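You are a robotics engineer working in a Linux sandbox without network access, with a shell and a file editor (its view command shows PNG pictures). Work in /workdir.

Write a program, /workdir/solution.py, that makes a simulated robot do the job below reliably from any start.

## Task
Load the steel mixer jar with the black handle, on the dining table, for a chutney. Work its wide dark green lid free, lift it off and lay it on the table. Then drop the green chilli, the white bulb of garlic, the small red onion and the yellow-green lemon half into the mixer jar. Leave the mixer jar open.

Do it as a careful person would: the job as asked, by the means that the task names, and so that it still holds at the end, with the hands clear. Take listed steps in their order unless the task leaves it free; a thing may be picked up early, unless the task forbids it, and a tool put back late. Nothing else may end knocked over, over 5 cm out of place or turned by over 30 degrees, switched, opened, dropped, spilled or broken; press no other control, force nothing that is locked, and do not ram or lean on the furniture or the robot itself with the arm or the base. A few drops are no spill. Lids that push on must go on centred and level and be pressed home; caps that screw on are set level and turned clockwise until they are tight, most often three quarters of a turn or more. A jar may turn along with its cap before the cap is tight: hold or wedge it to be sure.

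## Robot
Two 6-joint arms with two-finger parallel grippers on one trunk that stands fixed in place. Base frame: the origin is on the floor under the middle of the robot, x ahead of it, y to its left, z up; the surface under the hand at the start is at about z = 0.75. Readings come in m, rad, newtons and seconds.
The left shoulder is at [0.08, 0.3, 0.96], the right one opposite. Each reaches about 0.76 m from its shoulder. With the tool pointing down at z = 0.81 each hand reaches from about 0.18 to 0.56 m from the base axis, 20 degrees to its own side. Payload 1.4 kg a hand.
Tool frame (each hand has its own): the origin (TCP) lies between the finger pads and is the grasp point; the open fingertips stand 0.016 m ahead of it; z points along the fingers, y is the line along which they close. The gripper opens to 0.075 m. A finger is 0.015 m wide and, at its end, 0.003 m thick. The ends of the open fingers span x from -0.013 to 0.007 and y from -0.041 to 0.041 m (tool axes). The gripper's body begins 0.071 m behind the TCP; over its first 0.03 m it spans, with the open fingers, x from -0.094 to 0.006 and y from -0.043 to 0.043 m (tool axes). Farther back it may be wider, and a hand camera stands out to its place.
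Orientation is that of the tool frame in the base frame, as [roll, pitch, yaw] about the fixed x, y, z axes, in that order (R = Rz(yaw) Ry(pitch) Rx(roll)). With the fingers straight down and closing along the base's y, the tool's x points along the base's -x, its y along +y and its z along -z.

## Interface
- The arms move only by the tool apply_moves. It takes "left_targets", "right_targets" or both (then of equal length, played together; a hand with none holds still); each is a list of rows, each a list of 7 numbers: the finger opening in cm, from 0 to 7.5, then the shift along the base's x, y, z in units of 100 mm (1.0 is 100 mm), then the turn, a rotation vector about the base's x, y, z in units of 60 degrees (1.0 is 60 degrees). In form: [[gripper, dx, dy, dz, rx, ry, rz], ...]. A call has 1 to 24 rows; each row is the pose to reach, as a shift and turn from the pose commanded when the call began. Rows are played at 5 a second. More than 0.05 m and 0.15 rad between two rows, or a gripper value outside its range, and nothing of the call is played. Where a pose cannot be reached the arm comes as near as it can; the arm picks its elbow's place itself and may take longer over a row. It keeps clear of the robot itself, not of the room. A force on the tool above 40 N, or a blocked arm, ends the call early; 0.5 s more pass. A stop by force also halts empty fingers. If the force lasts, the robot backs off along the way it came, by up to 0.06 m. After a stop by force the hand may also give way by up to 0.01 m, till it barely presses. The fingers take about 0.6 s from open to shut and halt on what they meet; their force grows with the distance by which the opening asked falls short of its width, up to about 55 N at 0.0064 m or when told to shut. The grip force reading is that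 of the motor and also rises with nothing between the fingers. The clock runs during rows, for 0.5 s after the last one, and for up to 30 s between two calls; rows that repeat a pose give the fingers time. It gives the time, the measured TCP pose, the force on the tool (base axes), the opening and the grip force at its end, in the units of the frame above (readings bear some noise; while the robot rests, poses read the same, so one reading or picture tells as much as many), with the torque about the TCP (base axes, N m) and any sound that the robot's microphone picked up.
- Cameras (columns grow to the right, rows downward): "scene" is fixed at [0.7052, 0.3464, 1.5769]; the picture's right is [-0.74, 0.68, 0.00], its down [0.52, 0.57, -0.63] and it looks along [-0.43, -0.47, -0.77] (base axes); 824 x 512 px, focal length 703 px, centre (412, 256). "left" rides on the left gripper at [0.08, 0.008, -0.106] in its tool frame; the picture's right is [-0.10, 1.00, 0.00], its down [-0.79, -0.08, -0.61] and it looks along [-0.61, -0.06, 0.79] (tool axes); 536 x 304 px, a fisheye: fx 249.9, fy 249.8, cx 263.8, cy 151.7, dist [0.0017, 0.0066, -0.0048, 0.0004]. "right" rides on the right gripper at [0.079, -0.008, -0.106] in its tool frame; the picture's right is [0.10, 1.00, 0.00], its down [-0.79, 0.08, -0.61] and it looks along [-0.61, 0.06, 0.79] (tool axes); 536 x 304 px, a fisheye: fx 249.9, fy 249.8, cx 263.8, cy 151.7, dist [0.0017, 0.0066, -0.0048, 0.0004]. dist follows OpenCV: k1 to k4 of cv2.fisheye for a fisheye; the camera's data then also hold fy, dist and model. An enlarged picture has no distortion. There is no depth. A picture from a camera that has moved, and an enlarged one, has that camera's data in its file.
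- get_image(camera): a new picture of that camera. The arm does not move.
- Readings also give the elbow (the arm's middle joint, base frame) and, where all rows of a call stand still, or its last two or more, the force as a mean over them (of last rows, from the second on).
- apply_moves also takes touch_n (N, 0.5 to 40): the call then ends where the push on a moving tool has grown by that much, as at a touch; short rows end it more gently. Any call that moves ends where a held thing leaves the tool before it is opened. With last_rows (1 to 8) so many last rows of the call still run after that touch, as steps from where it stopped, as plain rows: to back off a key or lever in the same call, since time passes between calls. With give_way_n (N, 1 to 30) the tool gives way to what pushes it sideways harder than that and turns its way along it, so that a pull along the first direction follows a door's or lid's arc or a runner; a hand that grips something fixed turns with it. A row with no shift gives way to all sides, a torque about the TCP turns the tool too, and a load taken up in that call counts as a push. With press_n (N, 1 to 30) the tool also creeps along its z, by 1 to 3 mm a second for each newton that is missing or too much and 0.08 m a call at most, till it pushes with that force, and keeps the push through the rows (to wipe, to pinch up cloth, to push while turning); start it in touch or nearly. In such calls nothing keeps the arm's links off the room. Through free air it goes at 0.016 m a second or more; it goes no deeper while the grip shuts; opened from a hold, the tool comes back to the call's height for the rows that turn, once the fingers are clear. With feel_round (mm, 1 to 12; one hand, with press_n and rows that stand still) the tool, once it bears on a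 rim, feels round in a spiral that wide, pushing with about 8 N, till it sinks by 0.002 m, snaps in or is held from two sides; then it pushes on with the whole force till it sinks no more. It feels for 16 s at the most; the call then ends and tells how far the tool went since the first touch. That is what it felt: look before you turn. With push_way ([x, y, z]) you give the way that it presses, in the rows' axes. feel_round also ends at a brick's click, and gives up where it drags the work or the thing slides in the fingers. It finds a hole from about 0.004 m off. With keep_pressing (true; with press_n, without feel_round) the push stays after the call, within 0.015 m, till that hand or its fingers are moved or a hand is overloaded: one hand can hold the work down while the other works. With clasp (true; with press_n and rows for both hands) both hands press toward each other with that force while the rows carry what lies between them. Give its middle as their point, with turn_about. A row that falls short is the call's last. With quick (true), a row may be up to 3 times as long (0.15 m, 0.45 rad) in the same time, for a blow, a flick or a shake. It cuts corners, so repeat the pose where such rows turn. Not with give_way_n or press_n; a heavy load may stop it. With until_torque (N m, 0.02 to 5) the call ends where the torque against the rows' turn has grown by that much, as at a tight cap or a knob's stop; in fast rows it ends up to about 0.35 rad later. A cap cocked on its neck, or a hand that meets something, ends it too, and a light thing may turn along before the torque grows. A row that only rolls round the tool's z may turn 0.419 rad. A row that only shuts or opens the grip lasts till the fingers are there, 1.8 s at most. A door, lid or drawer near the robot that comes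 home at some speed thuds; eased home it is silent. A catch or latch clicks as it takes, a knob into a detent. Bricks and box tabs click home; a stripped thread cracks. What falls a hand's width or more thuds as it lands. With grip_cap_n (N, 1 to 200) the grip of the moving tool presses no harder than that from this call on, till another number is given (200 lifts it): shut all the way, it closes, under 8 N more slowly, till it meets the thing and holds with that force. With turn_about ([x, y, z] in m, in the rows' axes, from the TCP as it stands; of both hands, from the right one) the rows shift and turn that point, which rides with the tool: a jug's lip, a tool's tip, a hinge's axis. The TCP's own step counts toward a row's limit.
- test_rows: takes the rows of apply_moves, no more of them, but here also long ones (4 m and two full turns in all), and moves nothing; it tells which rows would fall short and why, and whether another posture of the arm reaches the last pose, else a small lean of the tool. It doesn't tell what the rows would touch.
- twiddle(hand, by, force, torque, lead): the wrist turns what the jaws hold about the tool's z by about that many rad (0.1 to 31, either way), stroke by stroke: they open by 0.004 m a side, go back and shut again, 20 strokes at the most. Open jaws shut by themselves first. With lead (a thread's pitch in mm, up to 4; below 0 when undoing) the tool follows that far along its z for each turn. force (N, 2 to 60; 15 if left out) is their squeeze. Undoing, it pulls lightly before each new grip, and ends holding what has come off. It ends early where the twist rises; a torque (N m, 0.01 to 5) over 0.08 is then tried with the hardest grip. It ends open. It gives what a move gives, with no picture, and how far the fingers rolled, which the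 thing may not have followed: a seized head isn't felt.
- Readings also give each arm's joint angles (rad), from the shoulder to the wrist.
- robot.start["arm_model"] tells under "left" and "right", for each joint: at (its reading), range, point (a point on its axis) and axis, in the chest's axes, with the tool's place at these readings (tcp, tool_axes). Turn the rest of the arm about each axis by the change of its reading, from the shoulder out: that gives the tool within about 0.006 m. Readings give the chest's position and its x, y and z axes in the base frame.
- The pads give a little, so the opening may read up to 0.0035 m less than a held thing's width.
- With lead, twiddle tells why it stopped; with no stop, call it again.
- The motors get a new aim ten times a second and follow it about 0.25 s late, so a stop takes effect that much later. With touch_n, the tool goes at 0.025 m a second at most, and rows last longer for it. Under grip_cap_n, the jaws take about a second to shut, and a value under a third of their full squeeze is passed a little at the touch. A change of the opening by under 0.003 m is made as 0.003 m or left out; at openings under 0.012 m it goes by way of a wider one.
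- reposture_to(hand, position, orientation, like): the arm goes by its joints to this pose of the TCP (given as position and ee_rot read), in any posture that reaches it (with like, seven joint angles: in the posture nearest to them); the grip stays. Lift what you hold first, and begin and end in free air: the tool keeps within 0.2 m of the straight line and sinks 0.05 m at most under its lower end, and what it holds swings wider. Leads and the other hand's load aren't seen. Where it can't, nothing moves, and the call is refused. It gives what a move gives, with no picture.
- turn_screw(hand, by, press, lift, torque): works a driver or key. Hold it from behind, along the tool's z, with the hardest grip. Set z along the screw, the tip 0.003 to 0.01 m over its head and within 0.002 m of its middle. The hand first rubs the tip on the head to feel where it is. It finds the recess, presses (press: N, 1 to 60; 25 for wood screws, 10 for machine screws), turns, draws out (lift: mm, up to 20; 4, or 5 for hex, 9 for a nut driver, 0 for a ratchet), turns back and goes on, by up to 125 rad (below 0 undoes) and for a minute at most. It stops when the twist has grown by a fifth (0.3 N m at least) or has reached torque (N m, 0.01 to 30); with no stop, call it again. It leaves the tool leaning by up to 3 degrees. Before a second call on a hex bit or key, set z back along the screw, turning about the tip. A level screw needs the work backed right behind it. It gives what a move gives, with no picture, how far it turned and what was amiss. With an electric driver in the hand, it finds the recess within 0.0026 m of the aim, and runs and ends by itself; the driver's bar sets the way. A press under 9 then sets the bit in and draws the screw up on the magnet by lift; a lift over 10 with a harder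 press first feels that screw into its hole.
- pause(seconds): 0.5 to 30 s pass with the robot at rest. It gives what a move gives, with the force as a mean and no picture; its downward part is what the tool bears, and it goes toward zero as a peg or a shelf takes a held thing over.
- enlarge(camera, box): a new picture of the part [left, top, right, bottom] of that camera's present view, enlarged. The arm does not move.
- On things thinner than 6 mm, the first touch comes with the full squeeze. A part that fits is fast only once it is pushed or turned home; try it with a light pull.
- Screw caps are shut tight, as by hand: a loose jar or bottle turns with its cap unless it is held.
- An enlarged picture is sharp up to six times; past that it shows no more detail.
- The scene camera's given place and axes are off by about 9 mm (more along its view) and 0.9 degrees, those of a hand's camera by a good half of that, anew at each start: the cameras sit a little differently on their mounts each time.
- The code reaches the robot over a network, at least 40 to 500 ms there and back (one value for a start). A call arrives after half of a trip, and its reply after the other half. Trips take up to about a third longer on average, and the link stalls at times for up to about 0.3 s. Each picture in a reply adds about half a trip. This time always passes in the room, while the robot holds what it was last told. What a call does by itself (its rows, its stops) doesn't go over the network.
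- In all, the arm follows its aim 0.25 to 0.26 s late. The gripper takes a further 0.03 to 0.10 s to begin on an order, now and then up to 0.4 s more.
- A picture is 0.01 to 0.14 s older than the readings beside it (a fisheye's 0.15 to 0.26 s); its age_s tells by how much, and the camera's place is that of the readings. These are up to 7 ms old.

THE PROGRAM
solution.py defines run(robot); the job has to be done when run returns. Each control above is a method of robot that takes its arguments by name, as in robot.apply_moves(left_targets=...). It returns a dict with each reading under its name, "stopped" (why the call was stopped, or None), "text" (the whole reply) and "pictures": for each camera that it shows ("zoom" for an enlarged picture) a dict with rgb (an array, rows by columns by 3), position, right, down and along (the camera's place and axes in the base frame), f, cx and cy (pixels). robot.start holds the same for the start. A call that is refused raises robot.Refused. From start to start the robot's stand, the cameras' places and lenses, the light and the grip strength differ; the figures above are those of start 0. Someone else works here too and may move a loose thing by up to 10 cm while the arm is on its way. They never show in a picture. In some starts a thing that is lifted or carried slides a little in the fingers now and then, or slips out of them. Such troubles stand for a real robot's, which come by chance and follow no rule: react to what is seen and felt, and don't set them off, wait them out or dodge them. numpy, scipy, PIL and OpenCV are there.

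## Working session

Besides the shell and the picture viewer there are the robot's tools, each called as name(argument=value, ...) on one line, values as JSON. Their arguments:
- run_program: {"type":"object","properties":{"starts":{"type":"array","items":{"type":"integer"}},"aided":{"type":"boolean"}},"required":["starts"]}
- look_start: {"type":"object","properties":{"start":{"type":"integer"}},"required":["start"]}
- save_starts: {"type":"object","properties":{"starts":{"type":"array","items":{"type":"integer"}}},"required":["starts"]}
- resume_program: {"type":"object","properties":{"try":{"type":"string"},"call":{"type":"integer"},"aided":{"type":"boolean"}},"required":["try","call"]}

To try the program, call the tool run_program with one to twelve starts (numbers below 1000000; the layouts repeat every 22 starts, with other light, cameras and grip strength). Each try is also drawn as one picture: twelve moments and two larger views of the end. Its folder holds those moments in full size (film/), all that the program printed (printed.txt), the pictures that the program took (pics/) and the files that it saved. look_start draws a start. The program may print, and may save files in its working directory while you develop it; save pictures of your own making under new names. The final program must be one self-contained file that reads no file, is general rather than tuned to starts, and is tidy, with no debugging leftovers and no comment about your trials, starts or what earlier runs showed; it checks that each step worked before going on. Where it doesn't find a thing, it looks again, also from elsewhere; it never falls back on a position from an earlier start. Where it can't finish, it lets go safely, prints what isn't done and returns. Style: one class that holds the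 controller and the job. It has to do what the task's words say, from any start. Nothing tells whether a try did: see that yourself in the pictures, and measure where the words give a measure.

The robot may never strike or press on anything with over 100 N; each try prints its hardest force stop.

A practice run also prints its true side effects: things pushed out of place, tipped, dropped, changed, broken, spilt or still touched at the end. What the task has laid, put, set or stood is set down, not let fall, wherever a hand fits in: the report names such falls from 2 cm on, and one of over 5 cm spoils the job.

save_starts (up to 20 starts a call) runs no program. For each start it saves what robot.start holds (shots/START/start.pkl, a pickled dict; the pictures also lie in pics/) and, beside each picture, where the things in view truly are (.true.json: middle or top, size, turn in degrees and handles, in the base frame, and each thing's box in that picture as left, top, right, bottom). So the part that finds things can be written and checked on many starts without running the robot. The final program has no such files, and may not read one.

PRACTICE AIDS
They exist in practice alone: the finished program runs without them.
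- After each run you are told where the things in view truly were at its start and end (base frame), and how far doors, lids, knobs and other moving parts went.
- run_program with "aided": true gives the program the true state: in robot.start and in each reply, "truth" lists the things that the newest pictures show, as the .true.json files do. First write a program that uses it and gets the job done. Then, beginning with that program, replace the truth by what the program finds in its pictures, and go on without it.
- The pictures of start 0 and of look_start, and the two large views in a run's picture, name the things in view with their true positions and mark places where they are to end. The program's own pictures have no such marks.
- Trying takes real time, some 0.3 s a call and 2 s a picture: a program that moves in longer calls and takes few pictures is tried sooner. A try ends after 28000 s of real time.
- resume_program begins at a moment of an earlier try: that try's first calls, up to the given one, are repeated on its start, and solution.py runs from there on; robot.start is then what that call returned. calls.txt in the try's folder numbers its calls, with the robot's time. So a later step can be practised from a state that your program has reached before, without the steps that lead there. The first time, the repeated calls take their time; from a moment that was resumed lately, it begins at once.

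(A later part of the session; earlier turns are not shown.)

```bash
cd /workdir; mkdir -p dev; cat > dev/mont.py <<'E'
import pickle, numpy as np, cv2, sys, json
from PIL import Image
def mont(ims, cols, name, scale=1.0):
    ims=[cv2.resize(i,None,fx=scale,fy=scale,interpolation=cv2.INTER_AREA if scale<1 else cv2.INTER_CUBIC) for i in ims]
    h=max(i.shape[0] for i in ims); w=max(i.shape[1] for i in ims)
    rows=(len(ims)+cols-1)//cols
    M=np.zeros((rows*h,cols*w,3),np.uint8)
    for k,i in enumerate(ims):
        M[k//cols*h:k//cols*h+i.shape[0],k%cols*w:k%cols*w+i.shape[1]]=i
    Image.fromarray(M).save(name)
if __name__=='__main__':
    for part in range(4):
        ims=[]
        for s in range(part*6,part*6+6):
            st=pickle.load(open(f'shots/{s}/start.pkl','rb'))
            im=st['pictures']['scene']['rgb'].copy()
            cv2.putText(im,str(s),(10,30),0,1,(255,255,0),2)
            ims.append(im)
        mont(ims,2,f'dev/m{part}.png',1.0)
E
python3 dev/mont.py
python3 - <<'E'
import json,pickle
for s in range(24):
    th={}
    for c in ['scene','left','right']:
        for t in json.load(open(f'/workdir/shots/{s}/pics/000_{c}.true.json'))['things']:
            th[t['name']]=t
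    st=pickle.load(open(f'/workdir/shots/{s}/start.pkl','rb'))
    print('==',s, st['pictures']['scene']['position'], st['left_position'], st['right_position'], st['chest position'])
    for n,t in sorted(th.items()):
        print('   ',n,t['centre'],t['size'],t['yaw'],t['tilt'],t['foot_top_z'],{k:v for k,v in t.items() if k not in('name','centre','size','yaw','tilt','foot_top_z','box')} or '')
E
```

```text
== 0 [0.7052 0.3464 1.5769] [0.3981, 0.3008, 0.8847] [0.3963, -0.3005, 0.8841] [0.0001, 0.0001, 0.9602]
    garlic [0.36, -0.07, 0.769] [0.044, 0.044, 0.039] -90.0 0 [0.75, 0.789] 
    green chilli [0.36, 0.191, 0.755] [0.066, 0.01, 0.01] -90.0 0 [0.75, 0.76] 
    lemon half [0.33, -0.17, 0.76] [0.04, 0.04, 0.021] -90.0 0 [0.75, 0.771] 
    mixer jar [0.52, 0.097, 0.834] [0.186, 0.126, 0.168] 90.0 0 [0.75, 0.918] 
    mixer jar lid [0.52, 0.07, 0.93] [0.141, 0.137, 0.023] 90.0 0 [0.918, 0.941] 
    onion [0.34, 0.06, 0.773] [0.055, 0.053, 0.047] -90.0 0 [0.75, 0.797] 
    steel bowl [0.63, -0.34, 0.773] [0.086, 0.086, 0.039] 157.0 0 [0.754, 0.793] 
    steel plate [0.58, -0.29, 0.762] [0.29, 0.276, 0.023] 102.0 0 [0.75, 0.773] 
    steel tumbler [0.8, -0.4, 0.8] [0.072, 0.072, 0.1] -90.0 0 [0.75, 0.85] 
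== 1 [0.6807 0.3315 1.5837] [0.3985, 0.2997, 0.8843] [0.3969, -0.2998, 0.8842] [-0.0001, -0.0, 0.9601]
    garlic [0.31, -0.12, 0.769] [0.044, 0.044, 0.039] -90.0 0 [0.75, 0.789] 
    green chilli [0.31, 0.141, 0.755] [0.066, 0.01, 0.01] -90.0 0 [0.75, 0.76] 
    jar lid [0.79, -0.16, 0.811] [0.067, 0.067, 0.016] -99.0 0 [0.803, 0.819] 
    lemon half [0.28, -0.22, 0.76] [0.04, 0.04, 0.021] -90.0 0 [0.75, 0.771] 
    mixer jar [0.47, 0.047, 0.834] [0.186, 0.126, 0.168] 90.0 0 [0.75, 0.918] 
    mixer jar lid [0.47, 0.02, 0.93] [0.141, 0.137, 0.023] 90.0 0 [0.918, 0.941] 
    onion [0.29, 0.01, 0.773] [0.055, 0.053, 0.047] -90.0 0 [0.75, 0.797] 
    plastic jar [0.79, -0.16, 0.783] [0.06, 0.06, 0.066] -99.0 0 [0.75, 0.816] 
    steel bowl [0.58, -0.39, 0.773] [0.086, 0.086, 0.039] 157.0 0 [0.754, 0.793] 
    steel plate [0.53, -0.34, 0.762] [0.29, 0.276, 0.023] 102.0 0 [0.75, 0.773] 
    steel tumbler [0.75, -0.45, 0.8] [0.072, 0.072, 0.1] -90.0 0 [0.75, 0.85] 
== 2 [0.7946 0.2014 1.5838] [0.4001, 0.3012, 0.8852] [0.3977, -0.3031, 0.8842] [-0.0, 0.0, 0.9601]
    garlic [0.36, -0.12, 0.769] [0.044, 0.044, 0.039] -90.0 0 [0.75, 0.789] 
    green chilli [0.36, 0.141, 0.755] [0.066, 0.01, 0.01] -90.0 0 [0.75, 0.76] 
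    lemon half [0.33, -0.22, 0.76] [0.04, 0.04, 0.021] -90.0 0 [0.75, 0.771] 
    mixer jar [0.52, 0.047, 0.834] [0.186, 0.126, 0.168] 90.0 0 [0.75, 0.918] 
    mixer jar lid [0.52, 0.02, 0.93] [0.141, 0.137, 0.023] 90.0 0 [0.918, 0.941] 
    onion [0.34, 0.01, 0.773] [0.055, 0.053, 0.047] -90.0 0 [0.75, 0.797] 
    steel bowl [0.63, -0.39, 0.773] [0.086, 0.086, 0.039] 157.0 0 [0.754, 0.793] 
    steel plate [0.58, -0.34, 0.762] [0.29, 0.276, 0.023] 102.0 0 [0.75, 0.773] 
    steel tumbler [0.8, -0.45, 0.8] [0.072, 0.072, 0.1] -90.0 0 [0.75, 0.85] 
== 3 [0.841  0.1743 1.5497] [0.3988, 0.3027, 0.8862] [0.3972, -0.3003, 0.8848] [0.0001, -0.0001, 0.9599]
    garlic [0.36, -0.07, 0.769] [0.044, 0.044, 0.039] -90.0 0 [0.75, 0.789] 
    green chilli [0.36, 0.191, 0.755] [0.066, 0.01, 0.01] -90.0 0 [0.75, 0.76] 
    lemon half [0.33, -0.17, 0.76] [0.04, 0.04, 0.021] -90.0 0 [0.75, 0.771] 
    mixer jar [0.52, 0.097, 0.834] [0.186, 0.126, 0.168] 90.0 0 [0.75, 0.918] 
    mixer jar lid [0.52, 0.07, 0.93] [0.141, 0.137, 0.023] 90.0 0 [0.918, 0.941] 
    onion [0.34, 0.06, 0.773] [0.055, 0.053, 0.047] -90.0 0 [0.75, 0.797] 
    steel bowl [0.63, -0.34, 0.773] [0.086, 0.086, 0.039] 157.0 0 [0.754, 0.793] 
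    steel plate [0.58, -0.29, 0.762] [0.29, 0.276, 0.023] 102.0 0 [0.75, 0.773] 
    steel tumbler [0.8, -0.4, 0.8] [0.072, 0.072, 0.1] -90.0 0 [0.75, 0.85] 
== 4 [0.7242 0.0888 1.6351] [0.3997, 0.2972, 0.8846] [0.3974, -0.2977, 0.8844] [-0.0, -0.0001, 0.96]
    garlic [0.31, -0.12, 0.769] [0.044, 0.044, 0.039] -90.0 0 [0.75, 0.789] 
    green chilli [0.31, 0.141, 0.755] [0.066, 0.01, 0.01] -90.0 0 [0.75, 0.76] 
    jar lid [0.79, -0.16, 0.811] [0.067, 0.067, 0.016] -99.0 0 [0.803, 0.819] 
    lemon half [0.28, -0.22, 0.76] [0.04, 0.04, 0.021] -90.0 0 [0.75, 0.771] 
    mixer jar [0.47, 0.047, 0.834] [0.186, 0.126, 0.168] 90.0 0 [0.75, 0.918] 
    mixer jar lid [0.47, 0.02, 0.93] [0.141, 0.137, 0.023] 90.0 0 [0.918, 0.941] 
    onion [0.29, 0.01, 0.773] [0.055, 0.053, 0.047] -90.0 0 [0.75, 0.797] 
    plastic jar [0.79, -0.16, 0.783] [0.06, 0.06, 0.066] -99.0 0 [0.75, 0.816] 
    steel bowl [0.58, -0.39, 0.773] [0.086, 0.086, 0.039] 157.0 0 [0.754, 0.793] 
    steel plate [0.53, -0.34, 0.762] [0.29, 0.276, 0.023] 102.0 0 [0.75, 0.773] 
    steel tumbler [0.75, -0.45, 0.8] [0.072, 0.072, 0.1] -90.0 0 [0.75, 0.85] 
== 5 [0.8427 0.3532 1.4611] [0.3943, 0.303, 0.891] [0.398, -0.3006, 0.8842] [-0.0001, 0.0001, 0.9599]
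    garlic [0.36, -0.12, 0.769] [0.044, 0.044, 0.039] -90.0 0 [0.75, 0.789] 
    green chilli [0.36, 0.141, 0.755] [0.066, 0.01, 0.01] -90.0 0 [0.75, 0.76] 
    lemon half [0.33, -0.22, 0.76] [0.04, 0.04, 0.021] -90.0 0 [0.75, 0.771] 
    mixer jar [0.52, 0.047, 0.834] [0.186, 0.126, 0.168] 90.0 0 [0.75, 0.918] 
    mixer jar lid [0.52, 0.02, 0.93] [0.141, 0.137, 0.023] 90.0 0 [0.918, 0.941] 
    onion [0.34, 0.01, 0.773] [0.055, 0.053, 0.047] -90.0 0 [0.75, 0.797] 
    steel bowl [0.63, -0.39, 0.773] [0.086, 0.086, 0.039] 157.0 0 [0.754, 0.793] 
    steel plate [0.58, -0.34, 0.762] [0.29, 0.276, 0.023] 102.0 0 [0.75, 0.773] 
    steel tumbler [0.8, -0.45, 0.8] [0.072, 0.072, 0.1] -90.0 0 [0.75, 0.85] 
== 6 [0.7581 0.1242 1.6295] [0.3973, 0.2982, 0.8863] [0.3975, -0.3006, 0.8847] [0.0003, -0.0, 0.96]
    garlic [0.36, -0.07, 0.769] [0.044, 0.044, 0.039] -90.0 0 [0.75, 0.789] 
    green chilli [0.36, 0.191, 0.755] [0.066, 0.01, 0.01] -90.0 0 [0.75, 0.76] 
    lemon half [0.33, -0.17, 0.76] [0.04, 0.04, 0.021] -90.0 0 [0.75, 0.771] 
    mixer jar [0.52, 0.097, 0.834] [0.186, 0.126, 0.168] 90.0 0 [0.75, 0.918] 
    mixer jar lid [0.52, 0.07, 0.93] [0.141, 0.137, 0.023] 90.0 0 [0.918, 0.941] 
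    onion [0.34, 0.06, 0.773] [0.055, 0.053, 0.047] -90.0 0 [0.75, 0.797] 
    steel bowl [0.63, -0.34, 0.773] [0.086, 0.086, 0.039] 157.0 0 [0.754, 0.793] 
    steel plate [0.58, -0.29, 0.762] [0.29, 0.276, 0.023] 102.0 0 [0.75, 0.773] 
    steel tumbler [0.8, -0.4, 0.8] [0.072, 0.072, 0.1] -90.0 0 [0.75, 0.85] 
== 7 [0.8857 0.2061 1.4495] [0.3984, 0.3, 0.8856] [0.3983, -0.2996, 0.8842] [-0.0001, 0.0001, 0.9601]
    garlic [0.31, -0.12, 0.769] [0.044, 0.044, 0.039] -90.0 0 [0.75, 0.789] 
    green chilli [0.31, 0.141, 0.755] [0.066, 0.01, 0.01] -90.0 0 [0.75, 0.76] 
    jar lid [0.79, -0.16, 0.811] [0.067, 0.067, 0.016] -99.0 0 [0.803, 0.819] 
    lemon half [0.28, -0.22, 0.76] [0.04, 0.04, 0.021] -90.0 0 [0.75, 0.771] 
    mixer jar [0.47, 0.047, 0.834] [0.186, 0.126, 0.168] 90.0 0 [0.75, 0.918] 
    mixer jar lid [0.47, 0.02, 0.93] [0.141, 0.137, 0.023] 90.0 0 [0.918, 0.941] 
    onion [0.29, 0.01, 0.773] [0.055, 0.053, 0.047] -90.0 0 [0.75, 0.797] 
    plastic jar [0.79, -0.16, 0.783] [0.06, 0.06, 0.066] -99.0 0 [0.75, 0.816] 
    steel bowl [0.58, -0.39, 0.773] [0.086, 0.086, 0.039] 157.0 0 [0.754, 0.793] 
    steel plate [0.53, -0.34, 0.762] [0.29, 0.276, 0.023] 102.0 0 [0.75, 0.773] 
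    steel tumbler [0.75, -0.45, 0.8] [0.072, 0.072, 0.1] -90.0 0 [0.75, 0.85] 
== 8 [0.9182 0.093  1.4913] [0.398, 0.2991, 0.8853] [0.3971, -0.3029, 0.8845] [0.0001, 0.0, 0.9598]
    garlic [0.36, -0.12, 0.769] [0.044, 0.044, 0.039] -90.0 0 [0.75, 0.789] 
    green chilli [0.36, 0.141, 0.755] [0.066, 0.01, 0.01] -90.0 0 [0.75, 0.76] 
    lemon half [0.33, -0.22, 0.76] [0.04, 0.04, 0.021] -90.0 0 [0.75, 0.771] 
    mixer jar [0.52, 0.047, 0.834] [0.186, 0.126, 0.168] 90.0 0 [0.75, 0.918] 
    mixer jar lid [0.52, 0.02, 0.93] [0.141, 0.137, 0.023] 90.0 0 [0.918, 0.941] 
    onion [0.34, 0.01, 0.773] [0.055, 0.053, 0.047] -90.0 0 [0.75, 0.797] 
    steel bowl [0.63, -0.39, 0.773] [0.086, 0.086, 0.039] 157.0 0 [0.754, 0.793] 
    steel plate [0.58, -0.34, 0.762] [0.29, 0.276, 0.023] 102.0 0 [0.75, 0.773] 
    steel tumbler [0.8, -0.45, 0.8] [0.072, 0.072, 0.1] -90.0 0 [0.75, 0.85] 
== 9 [0.9597 0.1742 1.3999] [0.397, 0.3003, 0.8851] [0.3986, -0.303, 0.8844] [0.0001, -0.0002, 0.9598]
    garlic [0.36, -0.07, 0.769] [0.044, 0.044, 0.039] -90.0 0 [0.75, 0.789] 
    green chilli [0.36, 0.191, 0.755] [0.066, 0.01, 0.01] -90.0 0 [0.75, 0.76] 
    lemon half [0.33, -0.17, 0.76] [0.04, 0.04, 0.021] -90.0 0 [0.75, 0.771] 
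    mixer jar [0.52, 0.097, 0.834] [0.186, 0.126, 0.168] 90.0 0 [0.75, 0.918] 
    mixer jar lid [0.52, 0.07, 0.93] [0.141, 0.137, 0.023] 90.0 0 [0.918, 0.941] 
    onion [0.34, 0.06, 0.773] [0.055, 0.053, 0.047] -90.0 0 [0.75, 0.797] 
    steel bowl [0.63, -0.34, 0.773] [0.086, 0.086, 0.039] 157.0 0 [0.754, 0.793] 
    steel plate [0.58, -0.29, 0.762] [0.29, 0.276, 0.023] 102.0 0 [0.75, 0.773] 
    steel tumbler [0.8, -0.4, 0.8] [0.072, 0.072, 0.1] -90.0 0 [0.75, 0.85] 
== 10 [-0.0783 -0.3235  1.6137] [0.3977, 0.2996, 0.8854] [0.3969, -0.3006, 0.8847] [0.0, -0.0001, 0.96]
    garlic [0.31, -0.12, 0.769] [0.044, 0.044, 0.039] -90.0 0 [0.75, 0.789] 
    green chilli [0.31, 0.141, 0.755] [0.066, 0.01, 0.01] -90.0 0 [0.75, 0.76] 
    jar lid [0.79, -0.16, 0.811] [0.067, 0.067, 0.016] -99.0 0 [0.803, 0.819] 
    lemon half [0.28, -0.22, 0.76] [0.04, 0.04, 0.021] -90.0 0 [0.75, 0.771] 
    mixer jar [0.47, 0.047, 0.834] [0.186, 0.126, 0.168] 90.0 0 [0.75, 0.918] 
    mixer jar lid [0.47, 0.02, 0.93] [0.141, 0.137, 0.023] 90.0 0 [0.918, 0.941] 
    onion [0.29, 0.01, 0.773] [0.055, 0.053, 0.047] -90.0 0 [0.75, 0.797] 
    plastic jar [0.79, -0.16, 0.783] [0.06, 0.06, 0.066] -99.0 0 [0.75, 0.816] 
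    steel bowl [0.58, -0.39, 0.773] [0.086, 0.086, 0.039] 157.0 0 [0.754, 0.793] 
    steel plate [0.53, -0.34, 0.762] [0.29, 0.276, 0.023] 102.0 0 [0.75, 0.773] 
    steel tumbler [0.75, -0.45, 0.8] [0.072, 0.072, 0.1] -90.0 0 [0.75, 0.85] 
== 11 [0.8676 0.3553 1.4296] [0.3983, 0.3007, 0.8849] [0.3983, -0.2991, 0.8833] [0.0001, 0.0001, 0.96]
    garlic [0.36, -0.12, 0.769] [0.044, 0.044, 0.039] -90.0 0 [0.75, 0.789] 
    green chilli [0.36, 0.141, 0.755] [0.066, 0.01, 0.01] -90.0 0 [0.75, 0.76] 
    lemon half [0.33, -0.22, 0.76] [0.04, 0.04, 0.021] -90.0 0 [0.75, 0.771] 
    mixer jar [0.52, 0.047, 0.834] [0.186, 0.126, 0.168] 90.0 0 [0.75, 0.918] 
    mixer jar lid [0.52, 0.02, 0.93] [0.141, 0.137, 0.023] 90.0 0 [0.918, 0.941] 
    onion [0.34, 0.01, 0.773] [0.055, 0.053, 0.047] -90.0 0 [0.75, 0.797] 
    steel bowl [0.63, -0.39, 0.773] [0.086, 0.086, 0.039] 157.0 0 [0.754, 0.793] 
    steel plate [0.58, -0.34, 0.762] [0.29, 0.276, 0.023] 102.0 0 [0.75, 0.773] 
    steel tumbler [0.8, -0.45, 0.8] [0.072, 0.072, 0.1] -90.0 0 [0.75, 0.85] 
== 12 [ 0.8957 -0.1373  1.508 ] [0.3978, 0.2972, 0.8849] [0.3979, -0.3, 0.8846] [-0.0, 0.0, 0.9601]
    garlic [0.36, -0.07, 0.769] [0.044, 0.044, 0.039] -90.0 0 [0.75, 0.789] 
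    green chilli [0.36, 0.191, 0.755] [0.066, 0.01, 0.01] -90.0 0 [0.75, 0.76] 
    lemon half [0.33, -0.17, 0.76] [0.04, 0.04, 0.021] -90.0 0 [0.75, 0.771] 
    mixer jar [0.52, 0.097, 0.834] [0.186, 0.126, 0.168] 90.0 0 [0.75, 0.918] 
    mixer jar lid [0.52, 0.07, 0.93] [0.141, 0.137, 0.023] 90.0 0 [0.918, 0.941] 
    onion [0.34, 0.06, 0.773] [0.055, 0.053, 0.047] -90.0 0 [0.75, 0.797] 
    steel bowl [0.63, -0.34, 0.773] [0.086, 0.086, 0.039] 157.0 0 [0.754, 0.793] 
    steel plate [0.58, -0.29, 0.762] [0.29, 0.276, 0.023] 102.0 0 [0.75, 0.773] 
    steel tumbler [0.8, -0.4, 0.8] [0.072, 0.072, 0.1] -90.0 0 [0.75, 0.85] 
== 13 [0.7464 0.4112 1.4772] [0.3978, 0.3011, 0.8853] [0.3989, -0.3025, 0.8847] [-0.0001, -0.0002, 0.96]
    garlic [0.31, -0.12, 0.769] [0.044, 0.044, 0.039] -90.0 0 [0.75, 0.789] 
    green chilli [0.31, 0.141, 0.755] [0.066, 0.01, 0.01] -90.0 0 [0.75, 0.76] 
    jar lid [0.79, -0.16, 0.811] [0.067, 0.067, 0.016] -99.0 0 [0.803, 0.819] 
    lemon half [0.28, -0.22, 0.76] [0.04, 0.04, 0.021] -90.0 0 [0.75, 0.771] 
    mixer jar [0.47, 0.047, 0.834] [0.186, 0.126, 0.168] 90.0 0 [0.75, 0.918] 
    mixer jar lid [0.47, 0.02, 0.93] [0.141, 0.137, 0.023] 90.0 0 [0.918, 0.941] 
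    onion [0.29, 0.01, 0.773] [0.055, 0.053, 0.047] -90.0 0 [0.75, 0.797] 
    plastic jar [0.79, -0.16, 0.783] [0.06, 0.06, 0.066] -99.0 0 [0.75, 0.816] 
    steel bowl [0.58, -0.39, 0.773] [0.086, 0.086, 0.039] 157.0 0 [0.754, 0.793] 
    steel plate [0.53, -0.34, 0.762] [0.29, 0.276, 0.023] 102.0 0 [0.75, 0.773] 
    steel tumbler [0.75, -0.45, 0.8] [0.072, 0.072, 0.1] -90.0 0 [0.75, 0.85] 
== 14 [0.8583 0.0843 1.5589] [0.3975, 0.3015, 0.8855] [0.3976, -0.3008, 0.8843] [-0.0002, 0.0, 0.9601]
    garlic [0.36, -0.12, 0.769] [0.044, 0.044, 0.039] -90.0 0 [0.75, 0.789] 
    green chilli [0.36, 0.141, 0.755] [0.066, 0.01, 0.01] -90.0 0 [0.75, 0.76] 
    lemon half [0.33, -0.22, 0.76] [0.04, 0.04, 0.021] -90.0 0 [0.75, 0.771] 
    mixer jar [0.52, 0.047, 0.834] [0.186, 0.126, 0.168] 90.0 0 [0.75, 0.918] 
    mixer jar lid [0.52, 0.02, 0.93] [0.141, 0.137, 0.023] 90.0 0 [0.918, 0.941] 
    onion [0.34, 0.01, 0.773] [0.055, 0.053, 0.047] -90.0 0 [0.75, 0.797] 
    steel bowl [0.63, -0.39, 0.773] [0.086, 0.086, 0.039] 157.0 0 [0.754, 0.793] 
    steel plate [0.58, -0.34, 0.762] [0.29, 0.276, 0.023] 102.0 0 [0.75, 0.773] 
    steel tumbler [0.8, -0.45, 0.8] [0.072, 0.072, 0.1] -90.0 0 [0.75, 0.85] 
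== 15 [1.0542 0.0969 1.8512] [0.394, 0.2974, 0.8872] [0.3979, -0.3005, 0.8842] [-0.0, 0.0, 0.96]
    garlic [0.36, -0.07, 0.769] [0.044, 0.044, 0.039] -90.0 0 [0.75, 0.789] 
    green chilli [0.36, 0.191, 0.755] [0.066, 0.01, 0.01] -90.0 0 [0.75, 0.76] 
    lemon half [0.33, -0.17, 0.76] [0.04, 0.04, 0.021] -90.0 0 [0.75, 0.771] 
    mixer jar [0.52, 0.097, 0.834] [0.186, 0.126, 0.168] 90.0 0 [0.75, 0.918] 
    mixer jar lid [0.52, 0.07, 0.93] [0.141, 0.137, 0.023] 90.0 0 [0.918, 0.941] 
    onion [0.34, 0.06, 0.773] [0.055, 0.053, 0.047] -90.0 0 [0.75, 0.797] 
    steel bowl [0.63, -0.34, 0.773] [0.086, 0.086, 0.039] 157.0 0 [0.754, 0.793] 
    steel plate [0.58, -0.29, 0.762] [0.29, 0.276, 0.023] 102.0 0 [0.75, 0.773] 
    steel tumbler [0.8, -0.4, 0.8] [0.072, 0.072, 0.1] -90.0 0 [0.75, 0.85] 
== 16 [ 0.7306 -0.2713  1.5807] [0.3978, 0.3008, 0.8855] [0.3983, -0.3009, 0.885] [0.0001, -0.0, 0.96]
    garlic [0.31, -0.12, 0.769] [0.044, 0.044, 0.039] -90.0 0 [0.75, 0.789] 
    green chilli [0.31, 0.141, 0.755] [0.066, 0.01, 0.01] -90.0 0 [0.75, 0.76] 
    jar lid [0.79, -0.16, 0.811] [0.067, 0.067, 0.016] -99.0 0 [0.803, 0.819] 
    lemon half [0.28, -0.22, 0.76] [0.04, 0.04, 0.021] -90.0 0 [0.75, 0.771] 
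    mixer jar [0.47, 0.047, 0.834] [0.186, 0.126, 0.168] 90.0 0 [0.75, 0.918] 
    mixer jar lid [0.47, 0.02, 0.93] [0.141, 0.137, 0.023] 90.0 0 [0.918, 0.941] 
    onion [0.29, 0.01, 0.773] [0.055, 0.053, 0.047] -90.0 0 [0.75, 0.797] 
    plastic jar [0.79, -0.16, 0.783] [0.06, 0.06, 0.066] -99.0 0 [0.75, 0.816] 
    steel bowl [0.58, -0.39, 0.773] [0.086, 0.086, 0.039] 157.0 0 [0.754, 0.793] 
    steel plate [0.53, -0.34, 0.762] [0.29, 0.276, 0.023] 102.0 0 [0.75, 0.773] 
    steel tumbler [0.75, -0.45, 0.8] [0.072, 0.072, 0.1] -90.0 0 [0.75, 0.85] 
== 17 [0.8842 0.1256 1.5257] [0.3972, 0.301, 0.8857] [0.3975, -0.3004, 0.8848] [0.0001, 0.0001, 0.96]
    garlic [0.36, -0.12, 0.769] [0.044, 0.044, 0.039] -90.0 0 [0.75, 0.789] 
    green chilli [0.36, 0.141, 0.755] [0.066, 0.01, 0.01] -90.0 0 [0.75, 0.76] 
    lemon half [0.33, -0.22, 0.76] [0.04, 0.04, 0.021] -90.0 0 [0.75, 0.771] 
    mixer jar [0.52, 0.047, 0.834] [0.186, 0.126, 0.168] 90.0 0 [0.75, 0.918] 
    mixer jar lid [0.52, 0.02, 0.93] [0.141, 0.137, 0.023] 90.0 0 [0.918, 0.941] 
    onion [0.34, 0.01, 0.773] [0.055, 0.053, 0.047] -90.0 0 [0.75, 0.797] 
    steel bowl [0.63, -0.39, 0.773] [0.086, 0.086, 0.039] 157.0 0 [0.754, 0.793] 
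    steel plate [0.58, -0.34, 0.762] [0.29, 0.276, 0.023] 102.0 0 [0.75, 0.773] 
    steel tumbler [0.8, -0.45, 0.8] [0.072, 0.072, 0.1] -90.0 0 [0.75, 0.85] 
== 18 [0.8408 0.2665 1.5147] [0.3976, 0.3002, 0.8851] [0.3981, -0.3018, 0.8843] [0.0002, -0.0002, 0.96]
    garlic [0.36, -0.12, 0.769] [0.044, 0.044, 0.039] -90.0 0 [0.75, 0.789] 
    green chilli [0.36, 0.141, 0.755] [0.066, 0.01, 0.01] -90.0 0 [0.75, 0.76] 
    lemon half [0.33, -0.22, 0.76] [0.04, 0.04, 0.021] -90.0 0 [0.75, 0.771] 
    mixer jar [0.52, 0.047, 0.834] [0.186, 0.126, 0.168] 90.0 0 [0.75, 0.918] 
    mixer jar lid [0.52, 0.02, 0.93] [0.141, 0.137, 0.023] 90.0 0 [0.918, 0.941] 
    onion [0.34, 0.01, 0.773] [0.055, 0.053, 0.047] -90.0 0 [0.75, 0.797] 
    steel bowl [0.63, -0.39, 0.773] [0.086, 0.086, 0.039] 157.0 0 [0.754, 0.793] 
    steel plate [0.58, -0.34, 0.762] [0.29, 0.276, 0.023] 102.0 0 [0.75, 0.773] 
    steel tumbler [0.8, -0.45, 0.8] [0.072, 0.072, 0.1] -90.0 0 [0.75, 0.85] 
== 19 [ 0.7805 -0.1973  1.5961] [0.3983, 0.2972, 0.885] [0.3978, -0.3002, 0.8841] [0.0001, 0.0002, 0.9601]
    garlic [0.36, -0.12, 0.769] [0.044, 0.044, 0.039] -90.0 0 [0.75, 0.789] 
    green chilli [0.36, 0.141, 0.755] [0.066, 0.01, 0.01] -90.0 0 [0.75, 0.76] 
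    lemon half [0.33, -0.22, 0.76] [0.04, 0.04, 0.021] -90.0 0 [0.75, 0.771] 
    mixer jar [0.52, 0.047, 0.834] [0.186, 0.126, 0.168] 90.0 0 [0.75, 0.918] 
    mixer jar lid [0.52, 0.02, 0.93] [0.141, 0.137, 0.023] 90.0 0 [0.918, 0.941] 
    onion [0.34, 0.01, 0.773] [0.055, 0.053, 0.047] -90.0 0 [0.75, 0.797] 
    steel bowl [0.63, -0.39, 0.773] [0.086, 0.086, 0.039] 157.0 0 [0.754, 0.793] 
    steel plate [0.58, -0.34, 0.762] [0.29, 0.276, 0.023] 102.0 0 [0.75, 0.773] 
    steel tumbler [0.8, -0.45, 0.8] [0.072, 0.072, 0.1] -90.0 0 [0.75, 0.85] 
== 20 [1.003  0.4478 1.7734] [0.3975, 0.301, 0.8848] [0.3977, -0.3025, 0.8843] [0.0, -0.0, 0.9599]
    garlic [0.36, -0.12, 0.769] [0.044, 0.044, 0.039] -90.0 0 [0.75, 0.789] 
    green chilli [0.36, 0.141, 0.755] [0.066, 0.01, 0.01] -90.0 0 [0.75, 0.76] 
    lemon half [0.33, -0.22, 0.76] [0.04, 0.04, 0.021] -90.0 0 [0.75, 0.771] 
    mixer jar [0.52, 0.047, 0.834] [0.186, 0.126, 0.168] 90.0 0 [0.75, 0.918] 
    mixer jar lid [0.52, 0.02, 0.93] [0.141, 0.137, 0.023] 90.0 0 [0.918, 0.941] 
    onion [0.34, 0.01, 0.773] [0.055, 0.053, 0.047] -90.0 0 [0.75, 0.797] 
    steel bowl [0.63, -0.39, 0.773] [0.086, 0.086, 0.039] 157.0 0 [0.754, 0.793] 
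    steel plate [0.58, -0.34, 0.762] [0.29, 0.276, 0.023] 102.0 0 [0.75, 0.773] 
    steel tumbler [0.8, -0.45, 0.8] [0.072, 0.072, 0.1] -90.0 0 [0.75, 0.85] 
== 21 [0.8177 0.4127 1.4337] [0.3995, 0.301, 0.8853] [0.3963, -0.3023, 0.8845] [0.0, 0.0, 0.96]
    garlic [0.36, -0.12, 0.769] [0.044, 0.044, 0.039] -90.0 0 [0.75, 0.789] 
    green chilli [0.36, 0.141, 0.755] [0.066, 0.01, 0.01] -90.0 0 [0.75, 0.76] 
    lemon half [0.33, -0.22, 0.76] [0.04, 0.04, 0.021] -90.0 0 [0.75, 0.771] 
    mixer jar [0.52, 0.047, 0.834] [0.186, 0.126, 0.168] 90.0 0 [0.75, 0.918] 
    mixer jar lid [0.52, 0.02, 0.93] [0.141, 0.137, 0.023] 90.0 0 [0.918, 0.941] 
    onion [0.34, 0.01, 0.773] [0.055, 0.053, 0.047] -90.0 0 [0.75, 0.797] 
    steel bowl [0.63, -0.39, 0.773] [0.086, 0.086, 0.039] 157.0 0 [0.754, 0.793] 
    steel plate [0.58, -0.34, 0.762] [0.29, 0.276, 0.023] 102.0 0 [0.75, 0.773] 
    steel tumbler [0.8, -0.45, 0.8] [0.072, 0.072, 0.1] -90.0 0 [0.75, 0.85] 
== 22 [ 0.821  -0.2414  1.5421] [0.398, 0.3005, 0.8862] [0.3969, -0.3003, 0.8851] [-0.0001, -0.0001, 0.9599]
    garlic [0.36, -0.07, 0.769] [0.044, 0.044, 0.039] -90.0 0 [0.75, 0.789] 
    green chilli [0.36, 0.191, 0.755] [0.066, 0.01, 0.01] -90.0 0 [0.75, 0.76] 
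    lemon half [0.33, -0.17, 0.76] [0.04, 0.04, 0.021] -90.0 0 [0.75, 0.771] 
    mixer jar [0.52, 0.097, 0.834] [0.186, 0.126, 0.168] 90.0 0 [0.75, 0.918] 
    mixer jar lid [0.52, 0.07, 0.93] [0.141, 0.137, 0.023] 90.0 0 [0.918, 0.941] 
    onion [0.34, 0.06, 0.773] [0.055, 0.053, 0.047] -90.0 0 [0.75, 0.797] 
    steel bowl [0.63, -0.34, 0.773] [0.086, 0.086, 0.039] 157.0 0 [0.754, 0.793] 
    steel plate [0.58, -0.29, 0.762] [0.29, 0.276, 0.023] 102.0 0 [0.75, 0.773] 
    steel tumbler [0.8, -0.4, 0.8] [0.072, 0.072, 0.1] -90.0 0 [0.75, 0.85] 
== 23 [0.6756 0.2179 1.6378] [0.3979, 0.2997, 0.8853] [0.3968, -0.2999, 0.8841] [0.0001, 0.0, 0.96]
    garlic [0.31, -0.12, 0.769] [0.044, 0.044, 0.039] -90.0 0 [0.75, 0.789] 
    green chilli [0.31, 0.141, 0.755] [0.066, 0.01, 0.01] -90.0 0 [0.75, 0.76] 
    jar lid [0.79, -0.16, 0.811] [0.067, 0.067, 0.016] -99.0 0 [0.803, 0.819] 
    lemon half [0.28, -0.22, 0.76] [0.04, 0.04, 0.021] -90.0 0 [0.75, 0.771] 
    mixer jar [0.47, 0.047, 0.834] [0.186, 0.126, 0.168] 90.0 0 [0.75, 0.918] 
    mixer jar lid [0.47, 0.02, 0.93] [0.141, 0.137, 0.023] 90.0 0 [0.918, 0.941] 
    onion [0.29, 0.01, 0.773] [0.055, 0.053, 0.047] -90.0 0 [0.75, 0.797] 
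    plastic jar [0.79, -0.16, 0.783] [0.06, 0.06, 0.066] -99.0 0 [0.75, 0.816] 
    steel bowl [0.58, -0.39, 0.773] [0.086, 0.086, 0.039] 157.0 0 [0.754, 0.793] 
    steel plate [0.53, -0.34, 0.762] [0.29, 0.276, 0.023] 102.0 0 [0.75, 0.773] 
    steel tumbler [0.75, -0.45, 0.8] [0.072, 0.072, 0.1] -90.0 0 [0.75, 0.85] 
```

View /workdir/dev/m0.png

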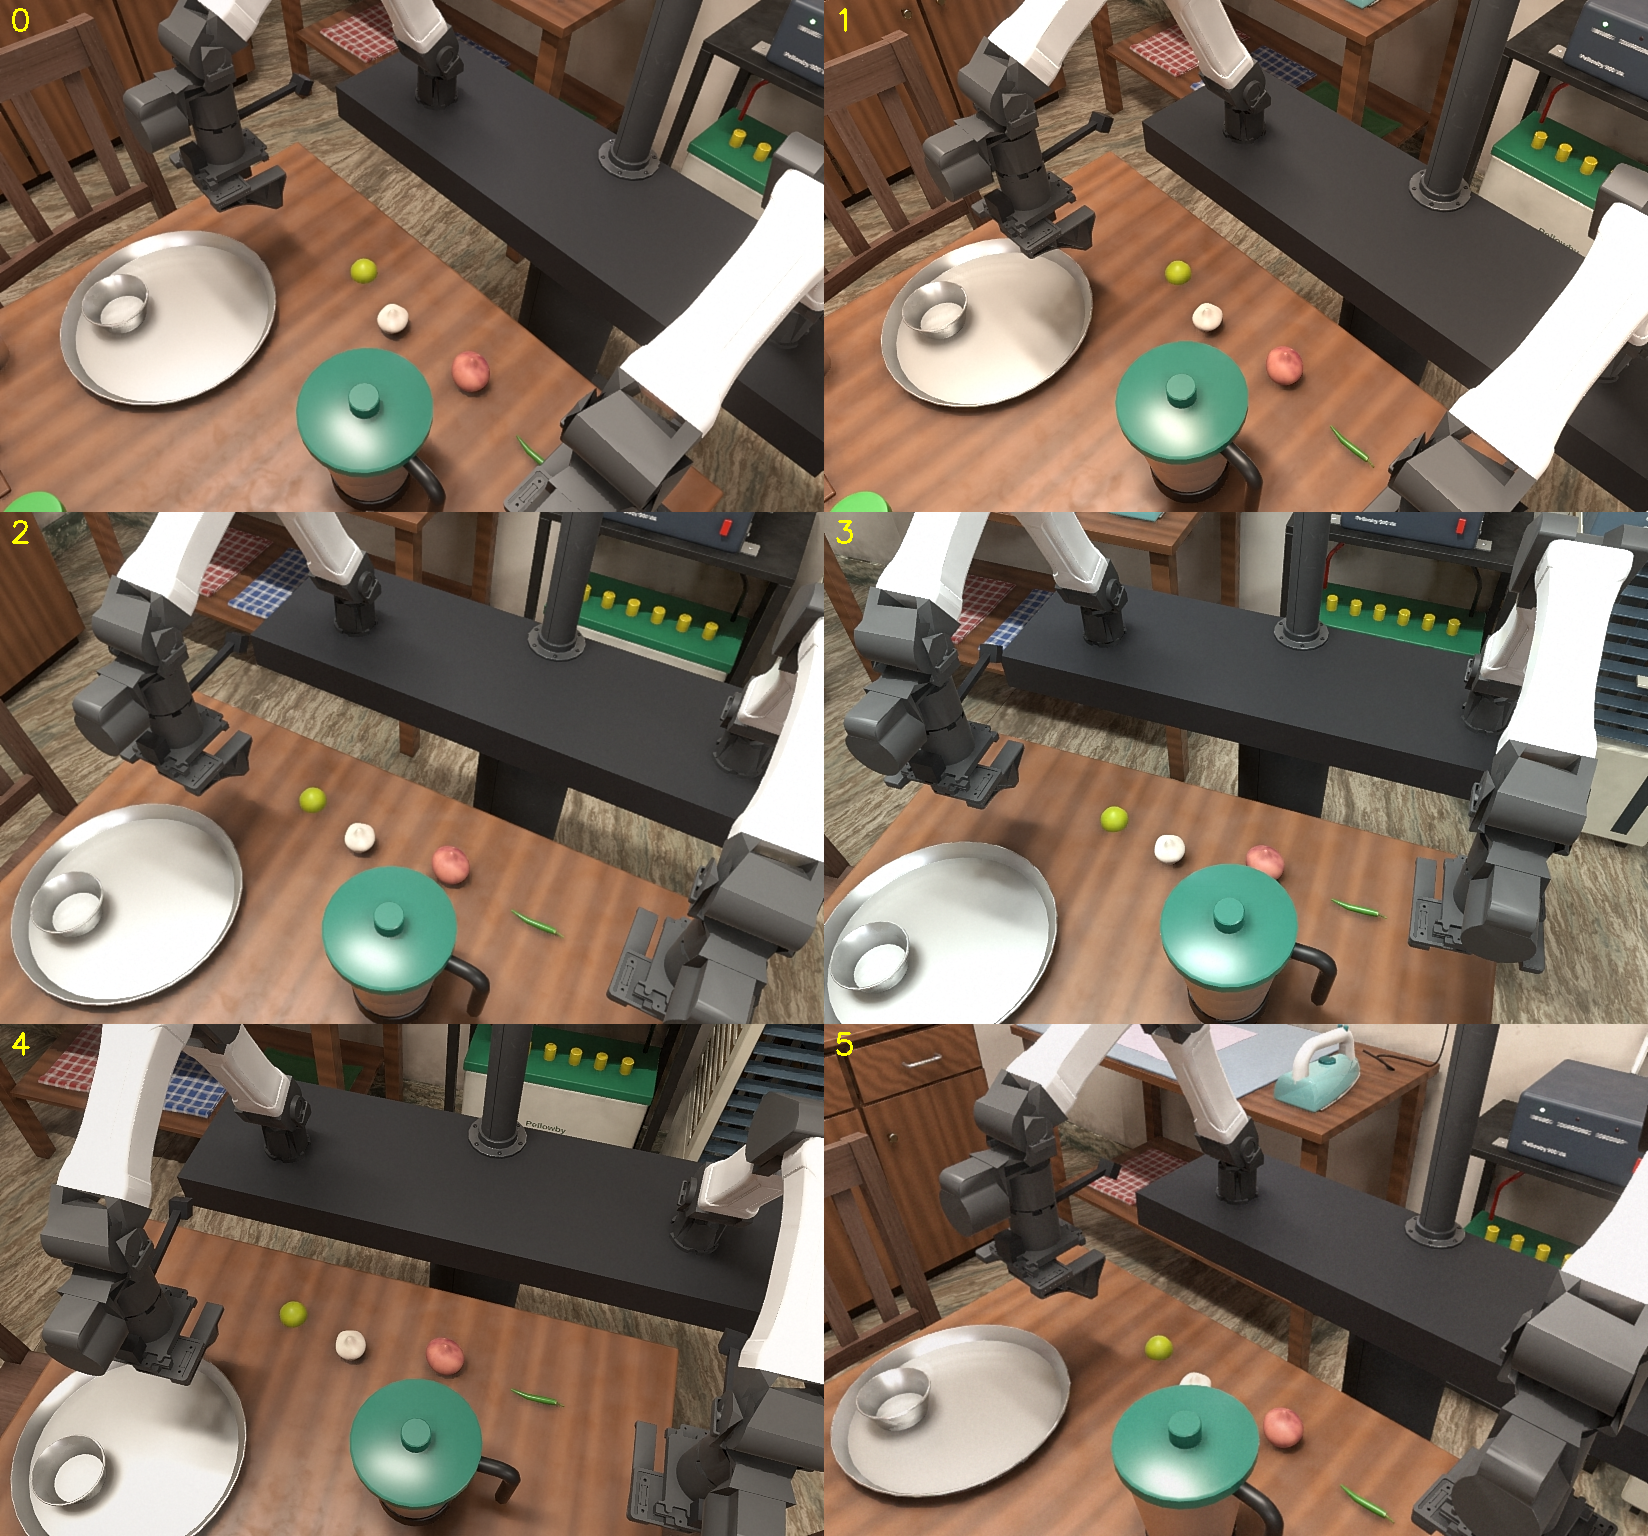

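```bash
cd /workdir; python3 - <<'E'
import sys; sys.path.insert(0,'dev')
from mont import *
ims=[]
for s in range(6,26):
    st=pickle.load(open(f'shots/{s}/start.pkl','rb'))
    im=st['pictures']['scene']['rgb'].copy()
    cv2.putText(im,str(s),(10,50),0,2,(255,255,0),3)
    ims.append(im)
mont(ims,4,'dev/m1.png',0.5)
import json
for s in range(22,40):
    th={}
    for c in ['scene','left','right']:
        for t in json.load(open(f'/workdir/shots/{s}/pics/000_{c}.true.json'))['things']:
            th[t['name']]=t
    print(s,th['mixer jar lid']['centre'],th['mixer jar']['yaw'],th['green chilli']['yaw'],pickle.load(open(f'shots/{s}/start.pkl','rb'))['pictures']['scene']['position'])
E
```

```text
22 [0.52, 0.07, 0.93] 90.0 -90.0 [ 0.821  -0.2414  1.5421]
23 [0.47, 0.02, 0.93] 90.0 -90.0 [0.6756 0.2179 1.6378]
24 [0.52, 0.02, 0.93] 90.0 -90.0 [ 0.7996 -0.1089  1.6061]
25 [0.52, 0.07, 0.93] 90.0 -90.0 [ 1.1732 -0.1962  1.7142]
26 [0.47, 0.02, 0.93] 90.0 -90.0 [0.9484 0.0765 1.4008]
27 [0.52, 0.02, 0.93] 90.0 -90.0 [0.7998 0.2516 1.5643]
28 [0.52, 0.07, 0.93] 90.0 -90.0 [0.8956 0.3202 1.4133]
29 [0.47, 0.02, 0.93] 90.0 -90.0 [1.5478 0.4539 1.7277]
30 [0.52, 0.02, 0.93] 90.0 -90.0 [0.8423 0.3605 1.4479]
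31 [0.52, 0.07, 0.93] 90.0 -90.0 [ 0.763  -0.1713  1.6147]
32 [0.47, 0.02, 0.93] 90.0 -90.0 [0.8048 0.2157 1.5355]
33 [0.52, 0.02, 0.93] 90.0 -90.0 [0.7132 0.3621 1.5657]
34 [0.52, 0.07, 0.93] 90.0 -90.0 [0.8105 0.1503 1.584 ]
35 [0.47, 0.02, 0.93] 90.0 -90.0 [0.9864 0.2865 1.84  ]
36 [0.52, 0.02, 0.93] 90.0 -90.0 [0.8666 0.2843 1.4752]
37 [0.52, 0.07, 0.93] 90.0 -90.0 [0.8671 0.295  1.4679]
38 [0.47, 0.02, 0.93] 90.0 -90.0 [ 0.8822 -0.0645  1.4942]
39 [0.52, 0.02, 0.93] 90.0 -90.0 [0.7464 0.1735 1.6286]
```

View /workdir/dev/m1.png

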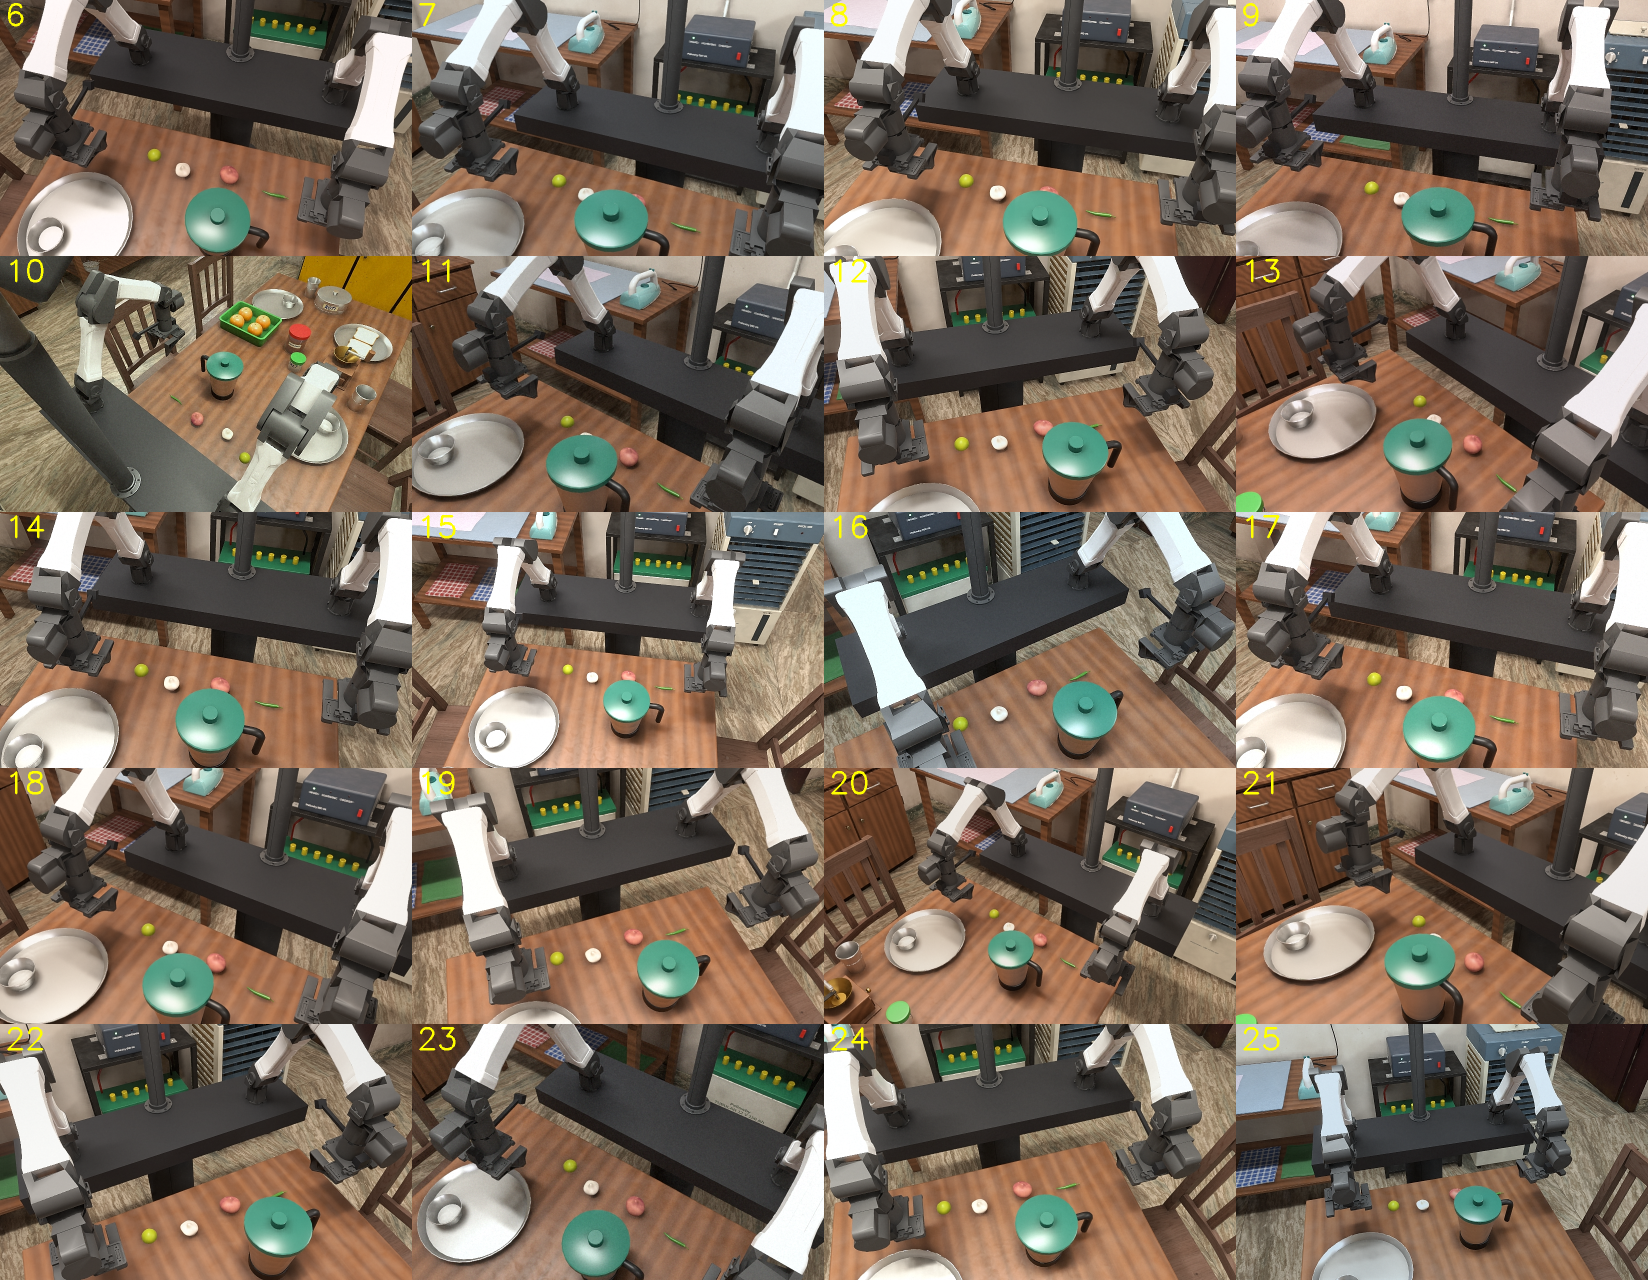

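```bash
cd /workdir; python3 - <<'E'
import sys; sys.path.insert(0,'dev')
from mont import *
ims=[pickle.load(open(f'shots/{s}/start.pkl','rb'))['pictures']['scene']['rgb'] for s in (10,29)]
mont(ims,2,'dev/m1.png',1.0)
for s in (10,29):
  for t in json.load(open(f'/workdir/shots/{s}/pics/000_scene.true.json'))['things']:
    print(s,t['name'],t['centre'],t['size'],t['yaw'])
E
```

```text
10 mixer jar [0.47, 0.047, 0.834] [0.186, 0.126, 0.168] 90.0
10 green chilli [0.31, 0.141, 0.755] [0.066, 0.01, 0.01] -90.0
10 garlic [0.31, -0.12, 0.769] [0.044, 0.044, 0.039] -90.0
10 onion [0.29, 0.01, 0.773] [0.055, 0.053, 0.047] -90.0
10 lemon half [0.28, -0.22, 0.76] [0.04, 0.04, 0.021] -90.0
10 steel plate [0.53, -0.34, 0.762] [0.29, 0.276, 0.023] 102.0
10 steel bowl [0.58, -0.39, 0.773] [0.086, 0.086, 0.039] 157.0
10 mixer jar lid [0.47, 0.02, 0.93] [0.141, 0.137, 0.023] 90.0
10 steel tumbler [0.75, -0.45, 0.8] [0.072, 0.072, 0.1] -90.0
10 jar lid [0.79, -0.16, 0.811] [0.067, 0.067, 0.016] -99.0
10 plastic jar [0.79, -0.16, 0.783] [0.06, 0.06, 0.066] -99.0
29 mixer jar [0.47, 0.047, 0.834] [0.186, 0.126, 0.168] 90.0
29 green chilli [0.31, 0.141, 0.755] [0.066, 0.01, 0.01] -90.0
29 garlic [0.31, -0.12, 0.769] [0.044, 0.044, 0.039] -90.0
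29 onion [0.29, 0.01, 0.773] [0.055, 0.053, 0.047] -90.0
29 lemon half [0.28, -0.22, 0.76] [0.04, 0.04, 0.021] -90.0
29 steel plate [0.53, -0.34, 0.762] [0.29, 0.276, 0.023] 102.0
29 steel bowl [0.58, -0.39, 0.773] [0.086, 0.086, 0.039] 157.0
29 mixer jar lid [0.47, 0.02, 0.93] [0.141, 0.137, 0.023] 90.0
29 steel tumbler [0.75, -0.45, 0.8] [0.072, 0.072, 0.1] -90.0
29 jar lid [0.79, -0.16, 0.811] [0.067, 0.067, 0.016] -99.0
29 plastic jar [0.79, -0.16, 0.783] [0.06, 0.06, 0.066] -99.0
```

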